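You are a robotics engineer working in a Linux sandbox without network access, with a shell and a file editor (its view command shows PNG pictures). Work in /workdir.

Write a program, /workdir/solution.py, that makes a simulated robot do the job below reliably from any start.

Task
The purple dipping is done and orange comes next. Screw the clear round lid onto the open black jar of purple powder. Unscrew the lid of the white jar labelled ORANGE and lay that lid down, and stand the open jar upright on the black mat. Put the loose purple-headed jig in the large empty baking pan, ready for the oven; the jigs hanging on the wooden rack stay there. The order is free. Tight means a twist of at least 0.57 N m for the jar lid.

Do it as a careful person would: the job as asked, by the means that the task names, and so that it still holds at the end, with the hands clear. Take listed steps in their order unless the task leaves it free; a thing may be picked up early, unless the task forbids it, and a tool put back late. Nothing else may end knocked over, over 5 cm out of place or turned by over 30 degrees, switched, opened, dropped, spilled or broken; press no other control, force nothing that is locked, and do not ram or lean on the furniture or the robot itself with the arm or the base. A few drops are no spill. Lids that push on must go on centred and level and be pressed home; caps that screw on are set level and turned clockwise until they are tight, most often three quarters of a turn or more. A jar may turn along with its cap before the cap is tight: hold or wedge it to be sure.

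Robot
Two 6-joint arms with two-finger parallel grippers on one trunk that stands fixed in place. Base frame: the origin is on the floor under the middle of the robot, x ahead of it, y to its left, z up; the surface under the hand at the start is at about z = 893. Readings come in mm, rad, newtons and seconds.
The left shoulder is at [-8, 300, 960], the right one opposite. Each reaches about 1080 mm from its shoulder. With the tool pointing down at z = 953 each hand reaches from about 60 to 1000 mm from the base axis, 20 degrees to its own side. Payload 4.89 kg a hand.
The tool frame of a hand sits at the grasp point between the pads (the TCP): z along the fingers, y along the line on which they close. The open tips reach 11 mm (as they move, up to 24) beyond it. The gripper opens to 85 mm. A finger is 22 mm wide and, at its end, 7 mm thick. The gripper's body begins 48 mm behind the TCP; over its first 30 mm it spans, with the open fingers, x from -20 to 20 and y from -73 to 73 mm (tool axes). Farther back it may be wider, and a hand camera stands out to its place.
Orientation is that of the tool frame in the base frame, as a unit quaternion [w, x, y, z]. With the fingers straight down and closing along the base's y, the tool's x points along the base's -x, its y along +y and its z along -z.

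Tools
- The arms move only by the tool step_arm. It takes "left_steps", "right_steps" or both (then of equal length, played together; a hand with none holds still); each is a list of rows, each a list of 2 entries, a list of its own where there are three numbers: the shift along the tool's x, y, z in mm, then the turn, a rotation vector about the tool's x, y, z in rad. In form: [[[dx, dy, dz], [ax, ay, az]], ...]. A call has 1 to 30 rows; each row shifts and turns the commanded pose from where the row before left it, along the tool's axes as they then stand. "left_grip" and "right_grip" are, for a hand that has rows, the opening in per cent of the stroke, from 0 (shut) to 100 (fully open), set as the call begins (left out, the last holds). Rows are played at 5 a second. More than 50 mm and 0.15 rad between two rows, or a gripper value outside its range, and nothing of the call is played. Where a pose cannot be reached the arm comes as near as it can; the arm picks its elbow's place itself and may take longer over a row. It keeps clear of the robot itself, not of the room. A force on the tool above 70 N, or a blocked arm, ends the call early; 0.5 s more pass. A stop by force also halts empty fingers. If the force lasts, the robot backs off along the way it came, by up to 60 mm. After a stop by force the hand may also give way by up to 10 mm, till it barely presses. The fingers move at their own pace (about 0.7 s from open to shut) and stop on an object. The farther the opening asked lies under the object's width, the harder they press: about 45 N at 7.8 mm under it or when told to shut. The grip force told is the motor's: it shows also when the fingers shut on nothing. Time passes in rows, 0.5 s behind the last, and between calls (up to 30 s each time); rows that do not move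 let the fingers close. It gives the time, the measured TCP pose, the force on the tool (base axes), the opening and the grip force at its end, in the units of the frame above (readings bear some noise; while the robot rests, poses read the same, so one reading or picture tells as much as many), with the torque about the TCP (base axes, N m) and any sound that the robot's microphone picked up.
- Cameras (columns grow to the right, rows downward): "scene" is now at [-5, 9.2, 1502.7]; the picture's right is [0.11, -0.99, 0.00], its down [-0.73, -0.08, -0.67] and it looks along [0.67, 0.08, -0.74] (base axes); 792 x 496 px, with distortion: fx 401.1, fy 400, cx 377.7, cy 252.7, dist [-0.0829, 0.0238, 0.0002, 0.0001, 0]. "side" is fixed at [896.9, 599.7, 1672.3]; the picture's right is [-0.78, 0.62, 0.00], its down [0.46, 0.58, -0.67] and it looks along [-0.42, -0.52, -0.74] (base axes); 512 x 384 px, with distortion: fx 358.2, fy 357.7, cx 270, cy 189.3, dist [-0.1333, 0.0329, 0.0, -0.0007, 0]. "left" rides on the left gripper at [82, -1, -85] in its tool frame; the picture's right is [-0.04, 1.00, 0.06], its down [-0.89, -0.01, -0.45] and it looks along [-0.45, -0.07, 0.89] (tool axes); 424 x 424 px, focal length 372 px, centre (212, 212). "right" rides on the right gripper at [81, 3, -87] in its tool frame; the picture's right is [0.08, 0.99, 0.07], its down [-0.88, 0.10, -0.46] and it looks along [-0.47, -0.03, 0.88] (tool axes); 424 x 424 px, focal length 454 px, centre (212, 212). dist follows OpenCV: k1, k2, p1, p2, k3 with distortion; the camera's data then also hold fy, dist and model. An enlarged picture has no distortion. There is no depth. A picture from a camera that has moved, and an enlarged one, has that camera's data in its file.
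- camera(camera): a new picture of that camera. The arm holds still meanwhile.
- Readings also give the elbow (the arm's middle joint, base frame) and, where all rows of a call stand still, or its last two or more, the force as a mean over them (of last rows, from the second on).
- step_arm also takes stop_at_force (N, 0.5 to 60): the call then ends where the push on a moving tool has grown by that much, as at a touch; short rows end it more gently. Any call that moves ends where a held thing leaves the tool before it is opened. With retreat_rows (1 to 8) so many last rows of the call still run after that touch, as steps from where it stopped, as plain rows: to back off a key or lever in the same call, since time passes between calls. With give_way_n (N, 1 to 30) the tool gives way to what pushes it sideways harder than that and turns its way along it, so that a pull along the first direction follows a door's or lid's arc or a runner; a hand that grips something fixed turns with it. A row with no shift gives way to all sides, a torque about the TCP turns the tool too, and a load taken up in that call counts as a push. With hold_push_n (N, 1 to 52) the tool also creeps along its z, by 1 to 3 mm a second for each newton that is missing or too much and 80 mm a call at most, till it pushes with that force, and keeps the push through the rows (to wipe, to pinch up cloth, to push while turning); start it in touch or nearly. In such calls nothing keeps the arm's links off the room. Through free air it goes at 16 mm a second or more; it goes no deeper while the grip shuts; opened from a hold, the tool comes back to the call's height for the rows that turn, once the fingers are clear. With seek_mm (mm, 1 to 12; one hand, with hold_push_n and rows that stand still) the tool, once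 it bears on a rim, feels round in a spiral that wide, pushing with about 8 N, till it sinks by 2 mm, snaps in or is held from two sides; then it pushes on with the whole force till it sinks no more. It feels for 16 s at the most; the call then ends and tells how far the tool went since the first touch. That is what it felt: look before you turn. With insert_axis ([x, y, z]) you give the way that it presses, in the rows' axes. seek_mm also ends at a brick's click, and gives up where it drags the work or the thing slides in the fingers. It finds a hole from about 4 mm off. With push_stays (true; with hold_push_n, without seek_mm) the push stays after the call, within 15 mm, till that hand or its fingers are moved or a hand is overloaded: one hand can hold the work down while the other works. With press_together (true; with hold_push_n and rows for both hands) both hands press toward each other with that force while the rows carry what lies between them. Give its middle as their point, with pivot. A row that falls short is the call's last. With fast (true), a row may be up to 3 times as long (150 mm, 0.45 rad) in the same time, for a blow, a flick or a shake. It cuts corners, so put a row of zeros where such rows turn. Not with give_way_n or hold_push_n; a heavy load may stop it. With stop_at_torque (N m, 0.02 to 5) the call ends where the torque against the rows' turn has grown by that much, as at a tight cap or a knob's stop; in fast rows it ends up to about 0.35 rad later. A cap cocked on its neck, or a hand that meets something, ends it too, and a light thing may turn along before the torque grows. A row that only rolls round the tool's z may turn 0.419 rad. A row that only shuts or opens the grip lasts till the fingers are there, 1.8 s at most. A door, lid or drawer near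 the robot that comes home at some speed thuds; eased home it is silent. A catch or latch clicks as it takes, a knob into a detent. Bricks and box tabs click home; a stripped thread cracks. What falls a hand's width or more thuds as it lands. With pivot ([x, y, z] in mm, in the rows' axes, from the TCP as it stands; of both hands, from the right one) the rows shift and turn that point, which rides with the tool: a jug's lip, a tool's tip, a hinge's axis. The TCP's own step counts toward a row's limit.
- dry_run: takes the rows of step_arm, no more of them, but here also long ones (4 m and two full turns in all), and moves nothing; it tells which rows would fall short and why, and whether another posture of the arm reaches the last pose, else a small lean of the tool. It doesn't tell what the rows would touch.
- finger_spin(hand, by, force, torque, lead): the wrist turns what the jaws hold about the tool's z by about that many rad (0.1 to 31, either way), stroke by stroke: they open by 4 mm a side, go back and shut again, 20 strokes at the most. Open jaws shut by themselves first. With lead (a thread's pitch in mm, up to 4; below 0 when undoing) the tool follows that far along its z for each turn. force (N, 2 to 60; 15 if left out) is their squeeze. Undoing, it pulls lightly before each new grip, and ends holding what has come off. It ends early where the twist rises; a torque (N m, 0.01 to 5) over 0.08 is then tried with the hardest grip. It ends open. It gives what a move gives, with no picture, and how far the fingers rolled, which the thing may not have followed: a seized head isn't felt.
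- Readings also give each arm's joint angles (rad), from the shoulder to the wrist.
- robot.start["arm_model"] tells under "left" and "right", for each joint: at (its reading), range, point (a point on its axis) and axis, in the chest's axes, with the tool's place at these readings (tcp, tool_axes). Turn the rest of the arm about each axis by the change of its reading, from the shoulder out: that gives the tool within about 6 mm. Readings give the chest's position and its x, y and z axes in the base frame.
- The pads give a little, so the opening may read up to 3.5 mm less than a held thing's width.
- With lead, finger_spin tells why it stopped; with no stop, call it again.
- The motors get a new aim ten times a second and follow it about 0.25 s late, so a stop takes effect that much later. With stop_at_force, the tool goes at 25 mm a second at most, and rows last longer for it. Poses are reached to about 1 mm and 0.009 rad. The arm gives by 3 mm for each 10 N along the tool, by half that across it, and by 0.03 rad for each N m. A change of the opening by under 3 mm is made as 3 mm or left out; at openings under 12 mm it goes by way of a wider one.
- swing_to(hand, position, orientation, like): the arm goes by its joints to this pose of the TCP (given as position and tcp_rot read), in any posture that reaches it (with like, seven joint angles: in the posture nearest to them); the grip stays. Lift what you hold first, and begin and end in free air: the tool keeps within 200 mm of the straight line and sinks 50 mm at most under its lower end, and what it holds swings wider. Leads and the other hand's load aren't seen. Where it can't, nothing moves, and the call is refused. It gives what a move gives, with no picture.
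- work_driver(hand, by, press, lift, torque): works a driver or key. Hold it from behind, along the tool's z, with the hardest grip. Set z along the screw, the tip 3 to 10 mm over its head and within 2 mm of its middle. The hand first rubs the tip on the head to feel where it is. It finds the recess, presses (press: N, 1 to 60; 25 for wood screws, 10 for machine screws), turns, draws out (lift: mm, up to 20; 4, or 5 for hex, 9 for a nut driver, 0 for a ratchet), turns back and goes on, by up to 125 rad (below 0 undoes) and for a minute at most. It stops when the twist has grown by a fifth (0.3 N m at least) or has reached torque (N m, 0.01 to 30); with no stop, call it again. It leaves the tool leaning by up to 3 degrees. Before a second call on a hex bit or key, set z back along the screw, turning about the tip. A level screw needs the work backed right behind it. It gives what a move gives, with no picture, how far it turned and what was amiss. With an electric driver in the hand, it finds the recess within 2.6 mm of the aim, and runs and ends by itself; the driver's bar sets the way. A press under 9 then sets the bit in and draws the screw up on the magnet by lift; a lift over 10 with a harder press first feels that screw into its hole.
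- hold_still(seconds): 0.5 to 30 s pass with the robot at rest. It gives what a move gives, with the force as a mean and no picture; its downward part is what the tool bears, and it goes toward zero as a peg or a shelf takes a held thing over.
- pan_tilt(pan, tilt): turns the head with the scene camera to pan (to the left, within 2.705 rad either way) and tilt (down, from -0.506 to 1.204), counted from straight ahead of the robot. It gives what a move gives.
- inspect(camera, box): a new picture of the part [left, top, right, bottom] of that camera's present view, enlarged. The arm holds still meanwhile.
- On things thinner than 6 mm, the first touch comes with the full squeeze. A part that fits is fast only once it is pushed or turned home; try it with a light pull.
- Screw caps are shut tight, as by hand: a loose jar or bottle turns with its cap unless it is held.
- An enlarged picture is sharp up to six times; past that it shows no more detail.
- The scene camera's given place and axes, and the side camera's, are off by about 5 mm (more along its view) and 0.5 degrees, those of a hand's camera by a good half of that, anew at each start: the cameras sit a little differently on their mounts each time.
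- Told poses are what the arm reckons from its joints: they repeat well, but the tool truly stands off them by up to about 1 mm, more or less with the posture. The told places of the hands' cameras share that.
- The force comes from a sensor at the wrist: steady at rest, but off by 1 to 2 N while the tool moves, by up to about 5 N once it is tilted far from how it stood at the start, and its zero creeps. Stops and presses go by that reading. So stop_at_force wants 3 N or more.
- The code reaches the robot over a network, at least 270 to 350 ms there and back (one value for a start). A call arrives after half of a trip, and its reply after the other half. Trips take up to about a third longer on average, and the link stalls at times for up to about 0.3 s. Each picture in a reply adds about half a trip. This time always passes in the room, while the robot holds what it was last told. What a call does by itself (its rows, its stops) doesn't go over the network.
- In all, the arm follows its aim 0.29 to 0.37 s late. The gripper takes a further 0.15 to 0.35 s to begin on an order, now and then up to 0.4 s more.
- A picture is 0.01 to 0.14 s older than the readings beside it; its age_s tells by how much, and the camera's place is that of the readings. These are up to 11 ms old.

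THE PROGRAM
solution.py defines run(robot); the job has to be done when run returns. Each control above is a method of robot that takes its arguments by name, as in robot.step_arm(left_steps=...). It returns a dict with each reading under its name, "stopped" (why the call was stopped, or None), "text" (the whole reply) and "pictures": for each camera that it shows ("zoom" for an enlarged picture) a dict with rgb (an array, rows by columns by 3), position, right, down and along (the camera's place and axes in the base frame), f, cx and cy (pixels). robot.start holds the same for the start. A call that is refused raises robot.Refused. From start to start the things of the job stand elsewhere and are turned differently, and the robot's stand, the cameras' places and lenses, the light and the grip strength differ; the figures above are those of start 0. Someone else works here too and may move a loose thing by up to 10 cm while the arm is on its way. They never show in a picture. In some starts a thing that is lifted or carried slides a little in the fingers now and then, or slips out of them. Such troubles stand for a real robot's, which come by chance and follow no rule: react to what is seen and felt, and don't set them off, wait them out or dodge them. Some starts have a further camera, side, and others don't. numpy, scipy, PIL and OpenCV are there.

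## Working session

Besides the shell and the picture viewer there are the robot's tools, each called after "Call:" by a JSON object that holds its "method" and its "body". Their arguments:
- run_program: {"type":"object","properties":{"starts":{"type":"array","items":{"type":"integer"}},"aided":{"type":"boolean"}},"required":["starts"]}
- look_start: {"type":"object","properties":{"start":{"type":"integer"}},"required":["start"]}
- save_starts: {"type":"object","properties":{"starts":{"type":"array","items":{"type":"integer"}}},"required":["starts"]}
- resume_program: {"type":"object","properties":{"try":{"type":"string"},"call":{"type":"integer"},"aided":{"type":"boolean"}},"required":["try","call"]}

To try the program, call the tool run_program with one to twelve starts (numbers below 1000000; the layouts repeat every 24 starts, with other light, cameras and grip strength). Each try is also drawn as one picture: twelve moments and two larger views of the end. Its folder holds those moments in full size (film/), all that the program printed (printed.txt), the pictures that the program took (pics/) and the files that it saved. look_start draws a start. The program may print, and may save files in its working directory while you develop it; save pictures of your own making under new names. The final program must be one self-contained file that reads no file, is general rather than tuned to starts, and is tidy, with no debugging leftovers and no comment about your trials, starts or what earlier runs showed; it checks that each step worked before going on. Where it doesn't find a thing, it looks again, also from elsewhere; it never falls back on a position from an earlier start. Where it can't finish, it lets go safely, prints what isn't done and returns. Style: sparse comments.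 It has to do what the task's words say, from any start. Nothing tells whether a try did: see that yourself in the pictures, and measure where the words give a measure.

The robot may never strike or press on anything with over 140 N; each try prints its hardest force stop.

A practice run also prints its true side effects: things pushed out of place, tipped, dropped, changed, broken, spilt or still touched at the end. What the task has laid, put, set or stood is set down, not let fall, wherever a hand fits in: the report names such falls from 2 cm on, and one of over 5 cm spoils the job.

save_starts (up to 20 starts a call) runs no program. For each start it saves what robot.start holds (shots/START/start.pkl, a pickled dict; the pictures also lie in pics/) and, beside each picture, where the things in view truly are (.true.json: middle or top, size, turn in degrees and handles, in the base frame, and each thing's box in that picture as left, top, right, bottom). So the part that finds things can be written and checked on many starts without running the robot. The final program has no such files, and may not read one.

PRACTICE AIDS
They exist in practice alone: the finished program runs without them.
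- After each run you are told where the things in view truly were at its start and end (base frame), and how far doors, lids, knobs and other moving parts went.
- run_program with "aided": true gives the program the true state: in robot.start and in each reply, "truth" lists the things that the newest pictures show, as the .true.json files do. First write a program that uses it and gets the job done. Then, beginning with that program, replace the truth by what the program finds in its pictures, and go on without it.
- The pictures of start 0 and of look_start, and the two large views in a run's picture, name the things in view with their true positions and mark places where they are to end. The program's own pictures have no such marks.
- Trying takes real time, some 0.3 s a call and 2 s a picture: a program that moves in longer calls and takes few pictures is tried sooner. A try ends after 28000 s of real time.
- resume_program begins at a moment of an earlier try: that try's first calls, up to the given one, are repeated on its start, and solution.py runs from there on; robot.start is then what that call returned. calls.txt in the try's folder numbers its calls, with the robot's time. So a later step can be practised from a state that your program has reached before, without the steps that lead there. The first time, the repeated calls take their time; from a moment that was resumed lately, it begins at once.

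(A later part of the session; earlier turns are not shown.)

Call:
{"method": "run_program", "body": {"starts": [131,133,134,135,136,137,138,139,140,141,142,143]}}

```text
start 131: the program ran to its end; ended at 420 s after 172 calls; force stops 0; side effects: none; picture: runs/015_start131/film.png
truly, at the start (base frame, mm): powder paint jar middle [605.0, -150.0, 815.0], turned 162.0 degrees; powder paint jar middle [654.0, -370.0, 813.0], turned -164.0 degrees; black bench mat top [679.0, -102.0, 784.0], turned 177.0 degrees; freshly painted jig middle [754.0, -323.0, 786.0], turned 177.0 degrees; baking pan middle [617.0, 273.0, 789.0], turned 84.0 degrees; jig with eyes middle [694.0, -634.0, 1087.0], turned 148.0 degrees; left oven door middle [779.0, -547.0, 935.0], turned to 0.0 degrees (shut 0.0, open 105.0); jar lid middle [654.0, -370.0, 841.0], turned -164.0 degrees; jig with eyes middle [609.0, -770.0, 1087.0], turned 148.0 degrees; powder paint jar middle [921.0, -567.0, 1107.0], turned -171.0 degrees; wooden jig rack middle [616.0, -750.0, 1003.0], turned -122.0 degrees; jar lid middle [921.0, -567.0, 1135.0], turned -171.0 degrees; skirted bass jig middle [912.0, -566.0, 1160.0], turned 177.0 degrees; jar lid middle [582.0, -41.0, 789.0], turned 177.0 degrees; right oven door middle [769.0, -745.0, 935.0], turned to 0.0 degrees (shut 0.0, open 105.0); tweezers leg middle [578.0, -271.0, 789.0], turned to -0.0 degrees (shut 0.0, open 4.0)
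truly, at the end (base frame, mm): powder paint jar middle [606.0, -151.0, 815.0], turned 162.0 degrees; powder paint jar middle [651.0, 30.0, 815.0], turned -164.0 degrees; black bench mat top [679.0, -102.0, 784.0], turned 177.0 degrees; freshly painted jig middle [611.0, 270.0, 789.0], turned 175.0 degrees; baking pan middle [617.0, 273.0, 789.0], turned 84.0 degrees; tweezers leg middle [578.0, -271.0, 789.0], turned to -0.0 degrees (shut 0.0, open 4.0); long tweezers middle [587.0, -264.0, 789.0], turned 1.0 degrees; jig with eyes middle [694.0, -634.0, 1087.0], turned 148.0 degrees; jar lid middle [655.0, -371.0, 787.0], turned 84.0 degrees; fan switch middle [541.0, 562.0, 702.0], turned to -0.0 degrees (shut 0.0, open 50.0); jig with eyes middle [609.0, -770.0, 1087.0], turned 148.0 degrees; wooden jig rack middle [616.0, -750.0, 1003.0], turned -122.0 degrees; jar lid middle [606.0, -151.0, 844.0], turned -93.0 degrees
truly, parts that move: left oven door turns from 0 (shut) to 105 (open) degrees: 0 at the start, 0 to 0 on the way, 0 at the end; right oven door turns from 0 (shut) to 105 (open) degrees: 0 at the start, 0 to 0 on the way, 0 at the end; tweezers leg turns from 0 (shut) to 4 (open) degrees: -0 at the start, -0 to -0 on the way, -0 at the end; fan switch turns from 0 (shut) to 50 (open) degrees: -0 at the start, -0 to -0 on the way, -0 at the end; foam-lined jig box lid turns from 0 (shut) to 150 (open) degrees: -0 at the start, -0 to -0 on the way, -0 at the end; flat parts box lid turns from 0 (shut) to 150 (open) degrees: -0 at the start, -0 to -0 on the way, -0 at the end; forceps handle turns from 0 (shut) to 30 (open) degrees: -0 at the start, -0 to -0 on the way, -0 at the end
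The purple jar is shut with 1.27 N m.

start 133: the program ran to its end; ended at 474 s after 192 calls; force stops 0; side effects: none; picture: runs/015_start133/film.png
truly, at the start (base frame, mm): powder paint jar middle [609.0, -56.0, 922.0], turned 45.0 degrees; powder paint jar middle [719.0, -268.0, 920.0], turned 176.0 degrees; black bench mat top [677.0, 14.0, 891.0], turned -174.0 degrees; freshly painted jig middle [789.0, -196.0, 893.0], turned -173.0 degrees; baking pan middle [572.0, 394.0, 896.0], turned 99.0 degrees; jar lid middle [569.0, 60.0, 896.0], turned -174.0 degrees; jar lid middle [719.0, -268.0, 949.0], turned 176.0 degrees; tweezers leg middle [602.0, -175.0, 896.0], turned to -0.0 degrees (shut 0.0, open 4.0); long tweezers middle [610.0, -166.0, 895.0], turned 10.0 degrees; spare masking pin middle [638.0, -148.0, 892.0], turned -90.0 degrees; spare masking pin middle [624.0, -112.0, 892.0], turned -87.0 degrees; spare masking pin middle [594.0, -14.0, 892.0], turned -66.0 degrees; jig with eyes middle [780.0, -524.0, 1231.0], turned 157.0 degrees; ball jig middle [668.0, 39.0, 894.0], turned -130.0 degrees; bench mat middle [677.0, 12.0, 889.0], turned -173.0 degrees; ball jig middle [699.0, 45.0, 894.0], turned -168.0 degrees
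truly, at the end (base frame, mm): powder paint jar middle [609.0, -55.0, 922.0], turned 44.0 degrees; powder paint jar middle [628.0, 147.0, 922.0], turned 175.0 degrees; black bench mat top [678.0, 14.0, 891.0], turned -174.0 degrees; freshly painted jig middle [563.0, 396.0, 896.0], turned -175.0 degrees; baking pan middle [572.0, 394.0, 896.0], turned 99.0 degrees; fan switch middle [427.0, 665.0, 798.0], turned to -0.0 degrees (shut 0.0, open 50.0); locking forceps middle [590.0, 646.0, 890.0], turned -126.0 degrees; forceps handle middle [616.0, 646.0, 890.0], turned to -0.0 degrees (shut 0.0, open 30.0)
truly, parts that move: tweezers leg turns from 0 (shut) to 4 (open) degrees: -0 at the start, -0 to -0 on the way, -0 at the end; left oven door turns from 0 (shut) to 105 (open) degrees: 0 at the start, 0 to 0 on the way, 0 at the end; fan switch turns from 0 (shut) to 50 (open) degrees: -0 at the start, -0 to -0 on the way, -0 at the end; flat parts box lid turns from 0 (shut) to 150 (open) degrees: -0 at the start, -0 to -0 on the way, -0 at the end; forceps handle turns from 0 (shut) to 30 (open) degrees: -0 at the start, -0 to -0 on the way, -0 at the end; foam-lined jig box lid turns from 0 (shut) to 150 (open) degrees: -0 at the start, -0 to -0 on the way, -0 at the end
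The purple jar is shut with 1.08 N m.

start 134: the program ran to its end; ended at 423 s after 178 calls; force stops 0; side effects: none; picture: runs/015_start134/film.png
truly, at the start (base frame, mm): powder paint jar middle [546.0, -139.0, 832.0], turned -156.0 degrees; powder paint jar middle [659.0, -359.0, 830.0], turned -175.0 degrees; black bench mat top [663.0, -93.0, 801.0], turned 177.0 degrees; freshly painted jig middle [739.0, -321.0, 803.0], turned 178.0 degrees; baking pan middle [640.0, 246.0, 806.0], turned 174.0 degrees; jar lid middle [659.0, -359.0, 860.0], turned -175.0 degrees; left oven door middle [764.0, -552.0, 954.0], turned to 0.0 degrees (shut 0.0, open 105.0); jig with eyes middle [677.0, -641.0, 1107.0], turned 148.0 degrees; tweezers leg middle [558.0, -267.0, 805.0], turned to -0.0 degrees (shut 0.0, open 4.0); long tweezers middle [567.0, -259.0, 805.0], turned 1.0 degrees; spare masking pin middle [598.0, -247.0, 802.0], turned -100.0 degrees; jar lid middle [563.0, -30.0, 806.0], turned 177.0 degrees; flat parts box lid middle [742.0, -237.0, 817.0], turned to -0.0 degrees (shut 0.0, open 150.0); flat parts box middle [740.0, -234.0, 806.0], turned -150.0 degrees; spare masking pin middle [576.0, -106.0, 802.0], turned -76.0 degrees; wooden jig rack middle [595.0, -761.0, 1023.0], turned -122.0 degrees
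truly, at the end (base frame, mm): powder paint jar middle [547.0, -136.0, 832.0], turned -165.0 degrees; powder paint jar middle [635.0, 46.0, 832.0], turned -175.0 degrees; black bench mat top [663.0, -93.0, 801.0], turned 177.0 degrees; freshly painted jig middle [632.0, 242.0, 806.0], turned 174.0 degrees; baking pan middle [640.0, 246.0, 806.0], turned 174.0 degrees; tweezers leg middle [558.0, -267.0, 805.0], turned to -0.0 degrees (shut 0.0, open 4.0); long tweezers middle [567.0, -259.0, 805.0], turned 1.0 degrees; jig with eyes middle [677.0, -641.0, 1107.0], turned 148.0 degrees; jar lid middle [547.0, -136.0, 862.0], turned -102.0 degrees; fan switch middle [522.0, 591.0, 717.0], turned to -0.0 degrees (shut 0.0, open 50.0); jar lid middle [659.0, -358.0, 804.0], turned 75.0 degrees; wooden jig rack middle [595.0, -761.0, 1023.0], turned -122.0 degrees; forceps handle middle [664.0, 409.0, 800.0], turned to -0.0 degrees (shut 0.0, open 30.0); locking forceps middle [656.0, 434.0, 800.0], turned 160.0 degrees
truly, parts that move: left oven door turns from 0 (shut) to 105 (open) degrees: 0 at the start, 0 to 0 on the way, 0 at the end; tweezers leg turns from 0 (shut) to 4 (open) degrees: -0 at the start, -0 to -0 on the way, -0 at the end; flat parts box lid turns from 0 (shut) to 150 (open) degrees: -0 at the start, -0 to -0 on the way, -0 at the end; fan switch turns from 0 (shut) to 50 (open) degrees: -0 at the start, -0 to -0 on the way, -0 at the end; forceps handle turns from 0 (shut) to 30 (open) degrees: -0 at the start, -0 to -0 on the way, -0 at the end; foam-lined jig box lid turns from 0 (shut) to 150 (open) degrees: -0 at the start, -0 to -0 on the way, -0 at the end
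The purple jar is shut with 0.94 N m.

start 135: the program ran to its end; ended at 524 s after 219 calls; force stops 0; side effects: none; picture: runs/015_start135/film.png
truly, at the start (base frame, mm): powder paint jar middle [670.0, 54.0, 986.0], turned 47.0 degrees; powder paint jar middle [689.0, -366.0, 983.0], turned -172.0 degrees; black bench mat top [695.0, -72.0, 952.0], turned 175.0 degrees; freshly painted jig middle [772.0, -318.0, 954.0], turned 176.0 degrees; baking pan middle [670.0, 350.0, 958.0], turned 93.0 degrees; jar lid middle [588.0, -1.0, 957.0], turned 175.0 degrees; long tweezers middle [605.0, -277.0, 957.0], turned -4.0 degrees; tweezers leg middle [594.0, -285.0, 957.0], turned to -0.0 degrees (shut 0.0, open 4.0); spare masking pin middle [612.0, -195.0, 953.0], turned -98.0 degrees; spare masking pin middle [600.0, -84.0, 953.0], turned -77.0 degrees; spare masking pin middle [620.0, -236.0, 953.0], turned -101.0 degrees
truly, at the end (base frame, mm): powder paint jar middle [670.0, 53.0, 986.0], turned 46.0 degrees; powder paint jar middle [559.0, -231.0, 986.0], turned -172.0 degrees; black bench mat top [695.0, -72.0, 952.0], turned 175.0 degrees; freshly painted jig middle [652.0, 344.0, 957.0], turned 178.0 degrees; baking pan middle [670.0, 350.0, 958.0], turned 93.0 degrees; tweezers leg middle [594.0, -285.0, 957.0], turned to -0.0 degrees (shut 0.0, open 4.0); long tweezers middle [605.0, -277.0, 957.0], turned -4.0 degrees; spare masking pin middle [620.0, -236.0, 953.0], turned -101.0 degrees
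truly, parts that move: tweezers leg turns from 0 (shut) to 4 (open) degrees: -0 at the start, -0 to -0 on the way, -0 at the end; forceps handle turns from 0 (shut) to 30 (open) degrees: -0 at the start, -0 to -0 on the way, -0 at the end; flat parts box lid turns from 0 (shut) to 150 (open) degrees: -0 at the start, -0 to -0 on the way, -0 at the end; foam-lined jig box lid turns from 0 (shut) to 150 (open) degrees: -0 at the start, -0 to -0 on the way, -0 at the end; left oven door turns from 0 (shut) to 105 (open) degrees: 0 at the start, 0 to 0 on the way, 0 at the end
The purple jar is shut with 1.22 N m.

start 136: the program ran to its end; ended at 482 s after 199 calls; force stops 0; side effects: none; picture: runs/015_start136/film.png
truly, at the start (base frame, mm): powder paint jar middle [476.0, -168.0, 917.0], turned 113.0 degrees; powder paint jar middle [634.0, -375.0, 914.0], turned -173.0 degrees; black bench mat top [619.0, -97.0, 882.0], turned 178.0 degrees; freshly painted jig middle [709.0, -344.0, 884.0], turned 179.0 degrees; baking pan middle [541.0, 300.0, 887.0], turned -8.0 degrees; jar lid middle [508.0, -30.0, 888.0], turned 178.0 degrees; jar lid middle [634.0, -375.0, 947.0], turned -173.0 degrees; tweezers leg middle [509.0, -313.0, 887.0], turned to -0.0 degrees (shut 0.0, open 4.0); long tweezers middle [519.0, -304.0, 886.0], turned 6.0 degrees; spare masking pin middle [552.0, -267.0, 884.0], turned -98.0 degrees; spare masking pin middle [542.0, -226.0, 884.0], turned -95.0 degrees; spare masking pin middle [524.0, -114.0, 884.0], turned -74.0 degrees; ball jig middle [613.0, -68.0, 885.0], turned -138.0 degrees; ball jig middle [647.0, -67.0, 885.0], turned -176.0 degrees; bench mat middle [619.0, -99.0, 881.0], turned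 179.0 degrees; foam-lined jig box lid middle [711.0, -47.0, 904.0], turned to -0.0 degrees (shut 0.0, open 150.0)
truly, at the end (base frame, mm): powder paint jar middle [476.0, -168.0, 917.0], turned 112.0 degrees; powder paint jar middle [537.0, -61.0, 917.0], turned -174.0 degrees; black bench mat top [619.0, -97.0, 882.0], turned 178.0 degrees; freshly painted jig middle [538.0, 288.0, 887.0], turned 175.0 degrees; baking pan middle [541.0, 300.0, 887.0], turned -8.0 degrees; tweezers leg middle [509.0, -313.0, 887.0], turned to -0.0 degrees (shut 0.0, open 4.0); long tweezers middle [519.0, -304.0, 886.0], turned 6.0 degrees; jar lid middle [476.0, -168.0, 949.0], turned -90.0 degrees; spare masking pin middle [552.0, -267.0, 884.0], turned -98.0 degrees; spare masking pin middle [542.0, -226.0, 884.0], turned -95.0 degrees; jar lid middle [633.0, -376.0, 885.0], turned 80.0 degrees; fan switch middle [447.0, 648.0, 790.0], turned to -0.0 degrees (shut 0.0, open 50.0); forceps handle middle [651.0, 576.0, 881.0], turned to -0.0 degrees (shut 0.0, open 30.0); locking forceps middle [643.0, 603.0, 881.0], turned 159.0 degrees
truly, parts that move: tweezers leg turns from 0 (shut) to 4 (open) degrees: -0 at the start, -0 to -0 on the way, -0 at the end; foam-lined jig box lid turns from 0 (shut) to 150 (open) degrees: -0 at the start, -0 to -0 on the way, -0 at the end; fan switch turns from 0 (shut) to 50 (open) degrees: -0 at the start, -0 to -0 on the way, -0 at the end; forceps handle turns from 0 (shut) to 30 (open) degrees: -0 at the start, -0 to -0 on the way, -0 at the end; left oven door turns from 0 (shut) to 105 (open) degrees: 0 at the start, 0 to 0 on the way, 0 at the end; flat parts box lid turns from 0 (shut) to 150 (open) degrees: -0 at the start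, -0 to -0 on the way, -0 at the end
The purple jar is shut with 0.90 N m.

start 137: the program ran to its end; ended at 529 s after 225 calls; force stops 0; side effects: none; picture: runs/015_start137/film.png
truly, at the start (base frame, mm): powder paint jar middle [518.0, -59.0, 860.0], turned 171.0 degrees; powder paint jar middle [645.0, -276.0, 857.0], turned 178.0 degrees; black bench mat top [641.0, 14.0, 828.0], turned -176.0 degrees; freshly painted jig middle [747.0, -206.0, 830.0], turned -176.0 degrees; baking pan middle [538.0, 372.0, 832.0], turned 99.0 degrees; jar lid middle [645.0, -276.0, 887.0], turned 178.0 degrees; jar lid middle [532.0, 64.0, 833.0], turned -176.0 degrees; tweezers leg middle [558.0, -174.0, 832.0], turned to -0.0 degrees (shut 0.0, open 4.0); long tweezers middle [566.0, -165.0, 832.0], turned 8.0 degrees; left oven door middle [801.0, -434.0, 985.0], turned to 0.0 degrees (shut 0.0, open 105.0); ball jig middle [632.0, 39.0, 830.0], turned -132.0 degrees; foam-lined jig box lid middle [720.0, 68.0, 848.0], turned to -0.0 degrees (shut 0.0, open 150.0); jig with eyes middle [676.0, -637.0, 1144.0], turned 155.0 degrees; spare masking pin middle [555.0, -11.0, 829.0], turned -68.0 degrees; ball jig middle [664.0, 44.0, 830.0], turned -170.0 degrees; spare masking pin middle [595.0, -149.0, 829.0], turned -92.0 degrees
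truly, at the end (base frame, mm): powder paint jar middle [517.0, -58.0, 860.0], turned 170.0 degrees; powder paint jar middle [593.0, 144.0, 860.0], turned 178.0 degrees; black bench mat top [641.0, 14.0, 828.0], turned -176.0 degrees; freshly painted jig middle [530.0, 366.0, 832.0], turned 178.0 degrees; baking pan middle [538.0, 372.0, 832.0], turned 99.0 degrees; jig with eyes middle [676.0, -637.0, 1144.0], turned 155.0 degrees; forceps handle middle [606.0, 569.0, 827.0], turned to -0.0 degrees (shut 0.0, open 30.0); jig with eyes middle [724.0, -534.0, 1144.0], turned 155.0 degrees; jig with eyes middle [654.0, -686.0, 1144.0], turned 155.0 degrees; locking forceps middle [611.0, 595.0, 827.0], turned 131.0 degrees; wooden jig rack middle [658.0, -665.0, 1056.0], turned -115.0 degrees; fan switch middle [412.0, 681.0, 741.0], turned to -0.0 degrees (shut 0.0, open 50.0); extinguisher strap middle [470.0, -837.0, 1062.0], turned to 0.0 degrees (shut 0.0, open 110.0); tweezers leg middle [558.0, -174.0, 832.0], turned to -0.0 degrees (shut 0.0, open 4.0); long tweezers middle [566.0, -165.0, 832.0], turned 8.0 degrees; jar lid middle [646.0, -276.0, 830.0], turned 53.0 degrees
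truly, parts that move: tweezers leg turns from 0 (shut) to 4 (open) degrees: -0 at the start, -0 to -0 on the way, -0 at the end; left oven door turns from 0 (shut) to 105 (open) degrees: 0 at the start, 0 to 0 on the way, 0 at the end; foam-lined jig box lid turns from 0 (shut) to 150 (open) degrees: -0 at the start, -0 to -0 on the way, -0 at the end; forceps handle turns from 0 (shut) to 30 (open) degrees: -0 at the start, -0 to -0 on the way, -0 at the end; fan switch turns from 0 (shut) to 50 (open) degrees: -0 at the start, -0 to -0 on the way, -0 at the end; extinguisher strap turns from 0 (shut) to 110 (open) degrees: 0 at the start, 0 to 0 on the way, 0 at the end; flat parts box lid turns from 0 (shut) to 150 (open) degrees: -0 at the start, -0 to -0 on the way, -0 at the end
The purple jar is shut with 1.10 N m.

start 138: the program ran to its end; ended at 482 s after 207 calls; force stops 0; side effects: none; picture: runs/015_start138/film.png
truly, at the start (base frame, mm): powder paint jar middle [557.0, -25.0, 845.0], turned 9.0 degrees; powder paint jar middle [708.0, -286.0, 843.0], turned -167.0 degrees; black bench mat top [694.0, -7.0, 814.0], turned -180.0 degrees; freshly painted jig middle [782.0, -228.0, 816.0], turned -179.0 degrees; baking pan middle [622.0, 364.0, 819.0], turned -89.0 degrees; jar lid middle [708.0, -286.0, 872.0], turned -167.0 degrees; tweezers leg middle [600.0, -185.0, 818.0], turned to -0.0 degrees (shut 0.0, open 4.0); long tweezers middle [608.0, -177.0, 818.0], turned 4.0 degrees; spare masking pin middle [638.0, -162.0, 815.0], turned -96.0 degrees; left oven door middle [820.0, -456.0, 968.0], turned to 0.0 degrees (shut 0.0, open 105.0); jig with eyes middle [738.0, -549.0, 1124.0], turned 151.0 degrees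; spare masking pin middle [628.0, -125.0, 815.0], turned -94.0 degrees; flat parts box lid middle [780.0, -145.0, 829.0], turned to -0.0 degrees (shut 0.0, open 150.0); flat parts box middle [778.0, -142.0, 819.0], turned -146.0 degrees; spare masking pin middle [608.0, -25.0, 815.0], turned -72.0 degrees; jar lid middle [591.0, 51.0, 819.0], turned -180.0 degrees
truly, at the end (base frame, mm): powder paint jar middle [557.0, -24.0, 845.0], turned 0.0 degrees; powder paint jar middle [657.0, 128.0, 845.0], turned -167.0 degrees; black bench mat top [694.0, -7.0, 814.0], turned -180.0 degrees; freshly painted jig middle [607.0, 350.0, 823.0], turned 140.0 degrees; baking pan middle [622.0, 365.0, 819.0], turned -89.0 degrees; jig with eyes middle [684.0, -647.0, 1124.0], turned 151.0 degrees; jig with eyes middle [659.0, -693.0, 1124.0], turned 151.0 degrees; extinguisher strap middle [468.0, -829.0, 1043.0], turned to 0.0 degrees (shut 0.0, open 110.0); jig with eyes middle [738.0, -549.0, 1124.0], turned 151.0 degrees; wooden jig rack middle [665.0, -672.0, 1038.0], turned -119.0 degrees; forceps handle middle [646.0, 556.0, 813.0], turned to -0.0 degrees (shut 0.0, open 30.0); locking forceps middle [628.0, 575.0, 813.0], turned -174.0 degrees; fan switch middle [516.0, 664.0, 729.0], turned to -0.0 degrees (shut 0.0, open 50.0)
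truly, parts that move: tweezers leg turns from 0 (shut) to 4 (open) degrees: -0 at the start, -0 to -0 on the way, -0 at the end; left oven door turns from 0 (shut) to 105 (open) degrees: 0 at the start, 0 to 0 on the way, 0 at the end; flat parts box lid turns from 0 (shut) to 150 (open) degrees: -0 at the start, -0 to -0 on the way, -0 at the end; extinguisher strap turns from 0 (shut) to 110 (open) degrees: 0 at the start, 0 to 0 on the way, 0 at the end; forceps handle turns from 0 (shut) to 30 (open) degrees: -0 at the start, -0 to -0 on the way, -0 at the end; foam-lined jig box lid turns from 0 (shut) to 150 (open) degrees: -0 at the start, -0 to -0 on the way, -0 at the end; fan switch turns from 0 (shut) to 50 (open) degrees: -0 at the start, -0 to -0 on the way, -0 at the end
The purple jar is shut with 0.99 N m.

start 139: the program ran to its end; ended at 494 s after 202 calls; force stops 0; side effects: none; picture: runs/015_start139/film.png
truly, at the start (base frame, mm): powder paint jar middle [588.0, 166.0, 909.0], turned 113.0 degrees; powder paint jar middle [688.0, -276.0, 906.0], turned -173.0 degrees; black bench mat top [644.0, 4.0, 875.0], turned -174.0 degrees; freshly painted jig middle [764.0, -225.0, 877.0], turned -173.0 degrees; baking pan middle [532.0, 370.0, 880.0], turned 172.0 degrees; jar lid middle [528.0, 54.0, 880.0], turned -174.0 degrees; long tweezers middle [593.0, -143.0, 879.0], turned 7.0 degrees; tweezers leg middle [585.0, -152.0, 879.0], turned to -0.0 degrees (shut 0.0, open 4.0); spare masking pin middle [586.0, -131.0, 876.0], turned -88.0 degrees; spare masking pin middle [601.0, -170.0, 876.0], turned -91.0 degrees; spare masking pin middle [554.0, -25.0, 876.0], turned -67.0 degrees; jar lid middle [688.0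, -276.0, 938.0], turned -173.0 degrees; ball jig middle [635.0, 31.0, 878.0], turned -130.0 degrees; foam-lined jig box lid middle [727.0, 64.0, 895.0], turned to -0.0 degrees (shut 0.0, open 150.0); ball jig middle [668.0, 37.0, 878.0], turned -169.0 degrees; hard foam pad middle [726.0, 69.0, 884.0], turned -174.0 degrees
truly, at the end (base frame, mm): powder paint jar middle [588.0, 165.0, 909.0], turned 113.0 degrees; powder paint jar middle [536.0, -89.0, 909.0], turned -173.0 degrees; black bench mat top [644.0, 4.0, 875.0], turned -174.0 degrees; freshly painted jig middle [523.0, 367.0, 880.0], turned -179.0 degrees; baking pan middle [532.0, 370.0, 880.0], turned 172.0 degrees; locking forceps middle [600.0, 581.0, 874.0], turned -135.0 degrees; forceps handle middle [628.0, 577.0, 874.0], turned to -0.0 degrees (shut 0.0, open 30.0); fan switch middle [380.0, 705.0, 784.0], turned to -0.0 degrees (shut 0.0, open 50.0); jig with eyes middle [751.0, -575.0, 1205.0], turned 157.0 degrees
truly, parts that move: tweezers leg turns from 0 (shut) to 4 (open) degrees: -0 at the start, -0 to -0 on the way, -0 at the end; foam-lined jig box lid turns from 0 (shut) to 150 (open) degrees: -0 at the start, -0 to -0 on the way, -0 at the end; forceps handle turns from 0 (shut) to 30 (open) degrees: -0 at the start, -0 to -0 on the way, -0 at the end; fan switch turns from 0 (shut) to 50 (open) degrees: -0 at the start, -0 to -0 on the way, -0 at the end; flat parts box lid turns from 0 (shut) to 150 (open) degrees: -0 at the start, -0 to -0 on the way, -0 at the end; left oven door turns from 0 (shut) to 105 (open) degrees: 0 at the start, 0 to 0 on the way, 0 at the end
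The purple jar is shut with 1.09 N m.

start 140: the program ran to its end; ended at 476 s after 193 calls; force stops 0; side effects: none; picture: runs/015_start140/film.png
truly, at the start (base frame, mm): powder paint jar middle [519.0, -113.0, 1060.0], turned 138.0 degrees; powder paint jar middle [642.0, -353.0, 1057.0], turned -170.0 degrees; black bench mat top [661.0, -26.0, 1025.0], turned 178.0 degrees; freshly painted jig middle [743.0, -281.0, 1027.0], turned 179.0 degrees; baking pan middle [612.0, 488.0, 1031.0], turned 174.0 degrees; jar lid middle [548.0, 42.0, 1030.0], turned 178.0 degrees; spare masking pin middle [564.0, -43.0, 1026.0], turned -74.0 degrees; ball jig middle [655.0, 3.0, 1028.0], turned -138.0 degrees; bench mat middle [661.0, -28.0, 1023.0], turned 179.0 degrees; spare masking pin middle [582.0, -157.0, 1026.0], turned -95.0 degrees; tweezers leg middle [559.0, -241.0, 1030.0], turned to -0.0 degrees (shut 0.0, open 4.0); long tweezers middle [572.0, -237.0, 1030.0], turned -24.0 degrees; ball jig middle [690.0, 5.0, 1028.0], turned -176.0 degrees; spare masking pin middle [592.0, -200.0, 1026.0], turned -98.0 degrees; foam-lined jig box lid middle [754.0, 25.0, 1050.0], turned to -0.0 degrees (shut 0.0, open 150.0); jar lid middle [642.0, -353.0, 1090.0], turned -170.0 degrees
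truly, at the end (base frame, mm): powder paint jar middle [519.0, -113.0, 1060.0], turned 137.0 degrees; powder paint jar middle [592.0, 37.0, 1060.0], turned -171.0 degrees; black bench mat top [661.0, -26.0, 1025.0], turned 178.0 degrees; freshly painted jig middle [609.0, 484.0, 1031.0], turned 174.0 degrees; baking pan middle [612.0, 488.0, 1031.0], turned 174.0 degrees; tweezers leg middle [559.0, -241.0, 1030.0], turned to -0.0 degrees (shut 0.0, open 4.0); long tweezers middle [572.0, -237.0, 1030.0], turned -24.0 degrees; jar lid middle [640.0, -353.0, 1028.0], turned 77.0 degrees; jar lid middle [519.0, -113.0, 1093.0], turned -93.0 degrees; jig with eyes middle [691.0, -639.0, 1418.0], turned 149.0 degrees; wooden jig rack middle [604.0, -775.0, 1307.0], turned -121.0 degrees; spare masking pin middle [592.0, -200.0, 1026.0], turned -98.0 degrees
truly, parts that move: tweezers leg turns from 0 (shut) to 4 (open) degrees: -0 at the start, -0 to -0 on the way, -0 at the end; foam-lined jig box lid turns from 0 (shut) to 150 (open) degrees: -0 at the start, -0 to -0 on the way, -0 at the end; flat parts box lid turns from 0 (shut) to 150 (open) degrees: -0 at the start, -0 to -0 on the way, -0 at the end; left oven door turns from 0 (shut) to 105 (open) degrees: 0 at the start, 0 to 0 on the way, 0 at the end; forceps handle turns from 0 (shut) to 30 (open) degrees: -0 at the start, -0 to -0 on the way, -0 at the end; fan switch turns from 0 (shut) to 50 (open) degrees: -0 at the start, -0 to -0 on the way, -0 at the end
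The purple jar is shut with 0.93 N m.

start 141: the program ran to its end; ended at 762 s after 329 calls; force stops 0; side effects: none; picture: runs/015_start141/film.png
truly, at the start (base frame, mm): powder paint jar middle [510.0, -154.0, 1025.0], turned -28.0 degrees; powder paint jar middle [631.0, -381.0, 1023.0], turned -168.0 degrees; black bench mat top [660.0, -80.0, 991.0], turned 178.0 degrees; freshly painted jig middle [740.0, -328.0, 993.0], turned 178.0 degrees; baking pan middle [552.0, 347.0, 997.0], turned 79.0 degrees; jar lid middle [631.0, -381.0, 1055.0], turned -168.0 degrees; tweezers leg middle [569.0, -280.0, 996.0], turned to -0.0 degrees (shut 0.0, open 4.0); long tweezers middle [577.0, -270.0, 996.0], turned 13.0 degrees; spare masking pin middle [593.0, -248.0, 992.0], turned -98.0 degrees; spare masking pin middle [584.0, -207.0, 992.0], turned -96.0 degrees; jar lid middle [550.0, -13.0, 996.0], turned 178.0 degrees; spare masking pin middle [566.0, -96.0, 992.0], turned -74.0 degrees; flat parts box lid middle [750.0, -234.0, 1010.0], turned to -0.0 degrees (shut 0.0, open 150.0); left oven door middle [782.0, -577.0, 1179.0], turned to 0.0 degrees (shut 0.0, open 105.0); flat parts box middle [748.0, -232.0, 998.0], turned -148.0 degrees; split ring middle [754.0, -237.0, 996.0], turned 178.0 degrees
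truly, at the end (base frame, mm): powder paint jar middle [508.0, -155.0, 1025.0], turned -29.0 degrees; powder paint jar middle [578.0, -35.0, 1025.0], turned -171.0 degrees; black bench mat top [661.0, -80.0, 991.0], turned 178.0 degrees; freshly painted jig middle [552.0, 341.0, 996.0], turned 175.0 degrees; baking pan middle [552.0, 348.0, 997.0], turned 79.0 degrees; jar lid middle [508.0, -155.0, 1060.0], turned 177.0 degrees; tweezers leg middle [570.0, -280.0, 996.0], turned to -0.0 degrees (shut 0.0, open 4.0); long tweezers middle [577.0, -270.0, 996.0], turned 13.0 degrees; locking forceps middle [614.0, 571.0, 990.0], turned -154.0 degrees; forceps handle middle [639.0, 558.0, 990.0], turned to -0.0 degrees (shut 0.0, open 30.0); spare masking pin middle [593.0, -249.0, 992.0], turned -98.0 degrees; jig with eyes middle [689.0, -676.0, 1371.0], turned 149.0 degrees
truly, parts that move: tweezers leg turns from 0 (shut) to 4 (open) degrees: -0 at the start, -0 to -0 on the way, -0 at the end; flat parts box lid turns from 0 (shut) to 150 (open) degrees: -0 at the start, -0 to -0 on the way, -0 at the end; left oven door turns from 0 (shut) to 105 (open) degrees: 0 at the start, 0 to 0 on the way, 0 at the end; forceps handle turns from 0 (shut) to 30 (open) degrees: -0 at the start, -0 to -0 on the way, -0 at the end; fan switch turns from 0 (shut) to 50 (open) degrees: -0 at the start, -0 to -0 on the way, -0 at the end; foam-lined jig box lid turns from 0 (shut) to 150 (open) degrees: -0 at the start, -0 to -0 on the way, -0 at the end
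Setback in shut_purple_jar: the left hand closed to 57 mm
Setback in shut_purple_jar: the left hand closed to 57 mm
Setback in shut_purple_jar: the left hand closed to 57 mm
Setback in shut_purple_jar: the left hand closed to 57 mm
Setback in shut_purple_jar: the left hand closed to 57 mm
Not done: screwing the clear lid onto the purple jar.
Setback in open_orange_jar: the right hand fell short
Setback in open_orange_jar: the white lid is not in sight
Setback in open_orange_jar: the white lid is not in sight
Setback in open_orange_jar: the white lid is not in sight
Setback in open_orange_jar: the white lid is not in sight
Not done: opening the orange jar on the mat.

start 142: the program ran to its end; ended at 521 s after 204 calls; force stops 0; side effects: none; picture: runs/015_start142/film.png
truly, at the start (base frame, mm): powder paint jar middle [630.0, -51.0, 887.0], turned -135.0 degrees; powder paint jar middle [683.0, -250.0, 885.0], turned -179.0 degrees; black bench mat top [685.0, 19.0, 857.0], turned -178.0 degrees; freshly painted jig middle [779.0, -190.0, 859.0], turned -177.0 degrees; baking pan middle [635.0, 383.0, 862.0], turned 88.0 degrees; jar lid middle [584.0, 71.0, 862.0], turned -178.0 degrees; spare masking pin middle [603.0, -1.0, 858.0], turned -70.0 degrees; ball jig middle [678.0, 44.0, 859.0], turned -134.0 degrees; ball jig middle [708.0, 48.0, 859.0], turned -172.0 degrees; bench mat middle [685.0, 18.0, 855.0], turned -177.0 degrees; jar lid middle [683.0, -250.0, 913.0], turned -179.0 degrees; foam-lined jig box lid middle [762.0, 69.0, 877.0], turned to -0.0 degrees (shut 0.0, open 150.0); hard foam pad middle [762.0, 73.0, 866.0], turned -177.0 degrees; foam-lined jig box middle [761.0, 89.0, 865.0], turned -177.0 degrees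; tweezers leg middle [601.0, -157.0, 861.0], turned to -0.0 degrees (shut 0.0, open 4.0); long tweezers middle [609.0, -149.0, 861.0], turned 6.0 degrees
truly, at the end (base frame, mm): powder paint jar middle [631.0, -51.0, 887.0], turned -135.0 degrees; powder paint jar middle [646.0, 150.0, 887.0], turned 180.0 degrees; black bench mat top [685.0, 19.0, 857.0], turned -178.0 degrees; freshly painted jig middle [633.0, 383.0, 866.0], turned 153.0 degrees; baking pan middle [635.0, 383.0, 862.0], turned 88.0 degrees; forceps handle middle [604.0, 544.0, 856.0], turned to -0.0 degrees (shut 0.0, open 30.0); extinguisher strap middle [497.0, -785.0, 1100.0], turned to 0.0 degrees (shut 0.0, open 110.0); locking forceps middle [588.0, 564.0, 856.0], turned -177.0 degrees; jig with eyes middle [700.0, -602.0, 1187.0], turned 153.0 degrees; jig with eyes middle [677.0, -647.0, 1187.0], turned 153.0 degrees; wooden jig rack middle [681.0, -627.0, 1094.0], turned -117.0 degrees; jig with eyes middle [748.0, -505.0, 1187.0], turned 153.0 degrees; fire extinguisher middle [479.0, -822.0, 1093.0], turned -178.0 degrees; fan switch middle [488.0, 662.0, 767.0], turned to -0.0 degrees (shut 0.0, open 50.0)
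truly, parts that move: foam-lined jig box lid turns from 0 (shut) to 150 (open) degrees: -0 at the start, -0 to -0 on the way, -0 at the end; tweezers leg turns from 0 (shut) to 4 (open) degrees: -0 at the start, -0 to -0 on the way, -0 at the end; left oven door turns from 0 (shut) to 105 (open) degrees: 0 at the start, 0 to 0 on the way, 0 at the end; forceps handle turns from 0 (shut) to 30 (open) degrees: -0 at the start, -0 to -0 on the way, -0 at the end; flat parts box lid turns from 0 (shut) to 150 (open) degrees: -0 at the start, -0 to -0 on the way, -0 at the end; extinguisher strap turns from 0 (shut) to 110 (open) degrees: 0 at the start, 0 to 0 on the way, 0 at the end; fan switch turns from 0 (shut) to 50 (open) degrees: -0 at the start, -0 to -0 on the way, -0 at the end
The purple jar is shut with 1.10 N m.

start 143: the program ran to its end; ended at 640 s after 268 calls; force stops 0; side effects: none; picture: runs/015_start143/film.png
truly, at the start (base frame, mm): powder paint jar middle [483.0, -176.0, 917.0], turned -49.0 degrees; powder paint jar middle [579.0, -415.0, 914.0], turned 160.0 degrees; black bench mat top [637.0, -123.0, 882.0], turned 173.0 degrees; freshly painted jig middle [704.0, -379.0, 884.0], turned 174.0 degrees; baking pan middle [590.0, 319.0, 887.0], turned -56.0 degrees; jar lid middle [579.0, -415.0, 947.0], turned 160.0 degrees; left oven door middle [716.0, -636.0, 1051.0], turned to 0.0 degrees (shut 0.0, open 105.0); jig with eyes middle [540.0, -829.0, 1220.0], turned 144.0 degrees; tweezers leg middle [518.0, -316.0, 887.0], turned to -0.0 degrees (shut 0.0, open 4.0); long tweezers middle [529.0, -312.0, 887.0], turned -18.0 degrees; jar lid middle [531.0, -46.0, 888.0], turned 173.0 degrees; spare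 masking pin middle [554.0, -288.0, 883.0], turned -103.0 degrees; wooden jig rack middle [515.0, -855.0, 1127.0], turned -126.0 degrees; powder paint jar middle [876.0, -669.0, 1244.0], turned -175.0 degrees; jar lid middle [876.0, -669.0, 1276.0], turned -175.0 degrees; flat parts box lid middle [713.0, -287.0, 899.0], turned to -0.0 degrees (shut 0.0, open 150.0)
truly, at the end (base frame, mm): powder paint jar middle [483.0, -176.0, 917.0], turned -48.0 degrees; powder paint jar middle [564.0, -64.0, 917.0], turned 159.0 degrees; black bench mat top [637.0, -123.0, 882.0], turned 173.0 degrees; freshly painted jig middle [588.0, 318.0, 887.0], turned 163.0 degrees; baking pan middle [590.0, 319.0, 887.0], turned -56.0 degrees; tweezers leg middle [518.0, -316.0, 887.0], turned to -0.0 degrees (shut 0.0, open 4.0); long tweezers middle [529.0, -312.0, 887.0], turned -18.0 degrees; jar lid middle [483.0, -176.0, 950.0], turned -92.0 degrees; jar lid middle [579.0, -414.0, 885.0], turned 52.0 degrees; spare masking pin middle [554.0, -288.0, 883.0], turned -103.0 degrees
truly, parts that move: left oven door turns from 0 (shut) to 105 (open) degrees: 0 at the start, 0 to 0 on the way, 0 at the end; tweezers leg turns from 0 (shut) to 4 (open) degrees: -0 at the start, -0 to -0 on the way, -0 at the end; flat parts box lid turns from 0 (shut) to 150 (open) degrees: -0 at the start, -0 to -0 on the way, -0 at the end; foam-lined jig box lid turns from 0 (shut) to 150 (open) degrees: -0 at the start, -0 to -0 on the way, -0 at the end; forceps handle turns from 0 (shut) to 30 (open) degrees: -0 at the start, -0 to -0 on the way, -0 at the end
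Setback in shut_purple_jar: the lid did not go over the neck
The purple jar is shut with 1.01 N m.
```

```bash
cd /workdir; grep -m1 -B12 Setback runs/015_start141/trace.txt | cut -c1-140; grep -m1 'measure D' runs/015_start141/trace.txt; grep -B8 -A6 'Setback.*fell short' runs/015_start141/trace.txt | cut -c1-170; echo; awk '/Setback/{exit} {print}' runs/015_start143/trace.txt | grep 'sight D\|measure D\|feel D\|take<pick' | cut -c1-120;  for s in 131 133 134 135 136 137 138 139 140 141 142 143; do echo $s $(grep 'feel D' runs/015_start$s/trace.txt | head -1 | cut -c12-38) $(grep 'touch<seat' runs/015_start$s/trace.txt | grep STOP | sed 's/.*jar //; s/az.*//'); done
```

```text
 128.9 r pick_up<pick_lid<shut_purple_jar [550.3 -13.3 1008.8] az 200 gap 80.4/0 F [0.2 -0.5 -0.3] Tz -0.02 
 131.3 r grip<take<pick_up [550.4 -13.5 1009.1] az 200 gap 64.8/44 F [0.1 -0.3 -0.2] Tz 0.00 
* pick_up 19.30 
 134.9 r seat_lid<shut_purple_jar [507.4 -154.2 1091.9] az 200 gap 64.8/43 F [0. 0.3 0.2] Tz -0.02 
 136.2 r seat_lid<shut_purple_jar [508.3 -154.4 1093. ] az 200 gap 64.8/44 F [-0.4 0.5 -0.3] Tz -0.02 
 140.4 r touch<seat_lid<shut_purple_jar [508.6 -154.1 1072.5] az 200 gap 64.8/44 F [0.2 0. 1.2] Tz 0.01 STOP
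 142.0 r grip<screw_on<shut_purple_jar [508.6 -154.1 1072.5] az 200 gap 77.1/0 F [-0.1 0.1 -0.2] Tz 0.02 
 144.2 r screw_on<shut_purple_jar [508. -154.2 1072.8] az 246 gap 77.1/0 F [0.3 0.4 -0.2] Tz 0.00 
* plan_hold 30 4.29 
 148.6 l hold<screw_on<shut_purple_jar [536.3 -89. 1050.3] az 246 gap 85.3/0 F [0. -0.8 0.9] Tz 0.02 
 152.4 l hold<screw_on<shut_purple_jar [512.1 -146.7 1021.6] az 246 gap 85.3/0 F [0.4 -1.2 0.7] Tz -0.08 
 154.8 l grip<take<hold [512.1 -146.6 1021.8] az 246 gap 56.8/44 F [0.4 -0.9 0.6] Tz -0.06 
Setback in shut_purple_jar: the left hand closed to 57 mm
* measure Disc[508.2 -154.2 1055.8] r23.2 s0.00 
 499.4 r unscrew<open_orange_jar [576.9 -34.5 1078. ] az 286 gap 64.8/43 F [-0.1 0.1 -0.9] Tz -0.02 
 502.0 r unscrew<open_orange_jar [576.8 -34.2 1094.1] az 286 gap 64.8/43 F [-0.2 -0.5 -0.7] Tz -0.02 
 503.5 l grip<let_go<open_orange_jar [578.8 -26.9 1023.3] az 258 gap 85.3/0 F [0.1 -1.3 -0.4] Tz 0.01 
 505.5 l let_go<open_orange_jar [591.7 35.3 1052.3] az 258 gap 85.3/0 F [-0.2 -1.3 -0.6] Tz 0.04 
 509.5 l park<let_go<open_orange_jar [330.1 479.6 1271.2] az 180 gap 85.3/0 F [0.6 -0.2 0.1] Tz -0.01 
 511.1 r leave_jar<open_orange_jar [549.8 -12.9 1094.4] az 286 gap 64.8/43 F [-0.2 -0.4 -0.5] Tz -0.02 
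 512.6 r carry<lay_lid<open_orange_jar [551.2 -8.5 1073.5] az 281 gap 64.8/43 F [-7. 9.1 57.3] Tz 0.39 
 514.0 r carry<lay_lid<open_orange_jar [551.7 -9. 1073.4] az 280 gap 64.8/43 F [-5. 8.6 56.6] Tz 0.24 
Setback in open_orange_jar: the right hand fell short
 515.1 r let_go<clear_hands [553.2 -8.9 1076.5] az 280 gap 64.8/45 F [-2.5 5.7 57.7] Tz 0.22 
 516.7 r touch<let_go<clear_hands [554.2 -9.3 1077.2] az 280 gap 64.8/44 F [-0.8 -0.1 4. ] Tz -0.01 STOP
 518.7 r grip<let_go<clear_hands [554.3 -9.4 1077.4] az 280 gap 79.7/0 F [-0.4 0. -0.1] Tz -0.02 
 522.6 r park<let_go<clear_hands [332. -430.1 1269.1] az 180 gap 85.3/0 F [0.2 -0.1 0. ] Tz -0.01 
 534.2 r travel<views<locate [468.5 -82.5 1269.4] az 180 gap 85.3/0 F [-0.1 -0.3 0. ] Tz -0.01 
 536.7 r travel<views<locate [569.4 -83.2 1270.3] az 180 gap 85.3/0 F [-0.4 0. -0.8] Tz -0.03 

* sight Disc[484. -178.5 947.4] r29.7 s1.00 
* sight Disc[482.2 -173.8 947.4] r29.8 s0.89 
* sight Disc[484. -178.8 947.4] r29.4 s0.94 
* sight Disc[482.2 -174.1 947.4] r29.8 s0.90 
* measure Disc[483.1 -176.4 947.4] r29.6 s0.00 
* feel Disc[483.1 -176.4 951.8] r29.6 s0.00 
* sight Disc[530.3 -47.6 892.4] r32.7 s1.00 
* sight Disc[531.2 -45.3 892.4] r32.6 s1.00 
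* sight Disc[530.4 -47.5 892.4] r32.7 s1.00 
* sight Disc[531.1 -45.3 892.4] r32.6 s1.00 
* measure Disc[530.7 -46.4 892.4] r32.7 s0.00 
* sight Disc[530.6 -46.3 892.4] r32.7 s1.00 
 121.2 r grip<take<pick_up [530. -46.1 900. ] az 130 gap 65.7/35 F [0.7 -0.4 0.7] Tz 0.00 
131 [605.6 -149.1 846.4] r25.2 [605.4 -148.9 862.1]
133 [609.4 -56. 954. ] r26.4 s0 [609.5 -56.2 969. ]
134 [546.4 -139.1 863.9] r26.3 [546.2 -138.7 879.1]
135 [669.8 53.6 1019.8] r29.6 s [670.5 53.2 1032.6]
136 [477.2 -167.6 952.3] r29.9 [477.7 -167.8 971.3] [477.6 -166.9 971.1] [477.5 -168.2 971.2] [477.1 -168.9 971.4] [476.9 -166.7 971.4] [478.3 -165.7 971.3] [477.4 -169.6 971.3] [476.9 -166.5 971.4] [477.2 -169.8 971.1] [477.9 -165.1 971.4] [477.1 -170.3 971.4] [476.5 -167.7 965.3]
137 [517.4 -58.9 891.2] r26.8 s [518.2 -58.5 906.1]
138 [556.6 -24.8 876.6] r25.5 s [557. -24.9 891.9]
139 [587.4 165.5 941.9] r29.9 s [587.1 165.6 955.2]
140 [518.7 -113.3 1095.4] r30.3 [519.2 -112.6 1108.7]
141 [508.2 -154.2 1059.3] r23.2 [508.6 -154.1 1072.5]
142 [630.4 -50.7 917.6] r24.4 s [629.7 -50.3 933.2]
143 [483.1 -176.4 951.8] r29.6 [483.5 -176.3 970.2] [482.7 -176.1 970.1] [484.1 -176.9 969.9] [482.5 -175.2 969.9] [484.2 -178.2 970.3] [481.5 -175.2 970.3] [481.5 -173.9 970.2] [484.9 -178.2 970.2] [483.6 -177.9 970.3] [484. -176.7 970.2] [484.9 -178.8 970.2] [485.2 -179.2 970.4] [481. -173.7 970.4] [482.5 -175.5 970.3] [483.6 -176.2 964.5]
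```

```bash
cd /workdir; tail -22 runs/012_start0/solution.py; grep 'locate purple jar' runs/015_start141/trace.txt | head -1; grep 'sight D' runs/015_start141/trace.txt | head -8; grep -h 'locate purple jar' runs/01[35]*/trace.txt | awk '{print $(NF-2),$(NF-1)}' | tr '\n' ' '
```

```text
        return g
_run=run
def run(robot):
    s=_Spy(robot)
    try: _run(s)
    finally: _pickle.dump(s.pics,open('pics.pkl','wb'))
def _seat(self, arm, rim, hang):
    on_rim = rim.centre + hang * UP; az=arm.azimuth
    arm.follow([arm.at_level(on_rim[2] + 14), (on_rim + 14 * UP, az, DOWNWARD)], stride=20.0)
    for name,d in (('x',heading(az)),('y',heading(az+90*DEG))):
        out=[]
        for o in (2.4,-2.4,2,-2,1.6,-1.6,1.2,-1.2,.8,-.8,.4,-.4,0):
            p=on_rim+o*d
            arm.follow([arm.at_level(on_rim[2]+3),(p+3*UP,az,DOWNWARD)],stride=5.)
            arm.touch(p,5,8); out.append((round(float((arm.position-on_rim)@d),1),round(float(arm.position[2]-on_rim[2]),1)))
        print(name,'gap',arm.opening,sorted(out))
    raise SystemExit
Job.seat_lid=_seat
_r2=run
def run(robot):
    try: _r2(robot)
    except SystemExit: pass
* locate purple jar Disc[479. -146.2 1055.8] r22.0 s0.90 pic 
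* sight Disc[500.9 -146.5 1055.8] r22.0 s0.79 
* sight Disc[512.3 -159.2 1055.8] r23.1 s0.58 
* sight Disc[499.4 -159.7 1055.8] r22.0 s0.78 
* sight Disc[513.2 -146.3 1055.8] r23.7 s0.57 
* sight Disc[502.9 -146.3 1055.8] r23.0 s0.60 
* sight Disc[515.5 -160.3 1055.8] r23.6 s0.57 
* sight Disc[501.9 -160.7 1055.8] r22.7 s0.55 
* sight Disc[516.2 -149. 1055.8] r23.4 s0.68 
r30.0 s0.93 r29.2 s0.93 r29.2 s0.90 r30.0 s0.88 r28.4 s0.83 r30.0 s0.91 r26.0 s0.85 r26.0 s0.83 r27.6 s0.79 r26.0 s0.80 r28.4 s0.92 r30.0 s0.83 r29.2 s0.83 r30.0 s0.82 r27.6 s0.86 r27.6 s0.80 r27.6 s0.80 r29.2 s0.70 r28.4 s0.89 r26.8 s0.80 r26.8 s0.82 r29.2 s0.90 r30.8 s0.93 r22.0 s0.90 r26.0 s0.85 r30.0 s0.94 r30.0 s0.95 
```

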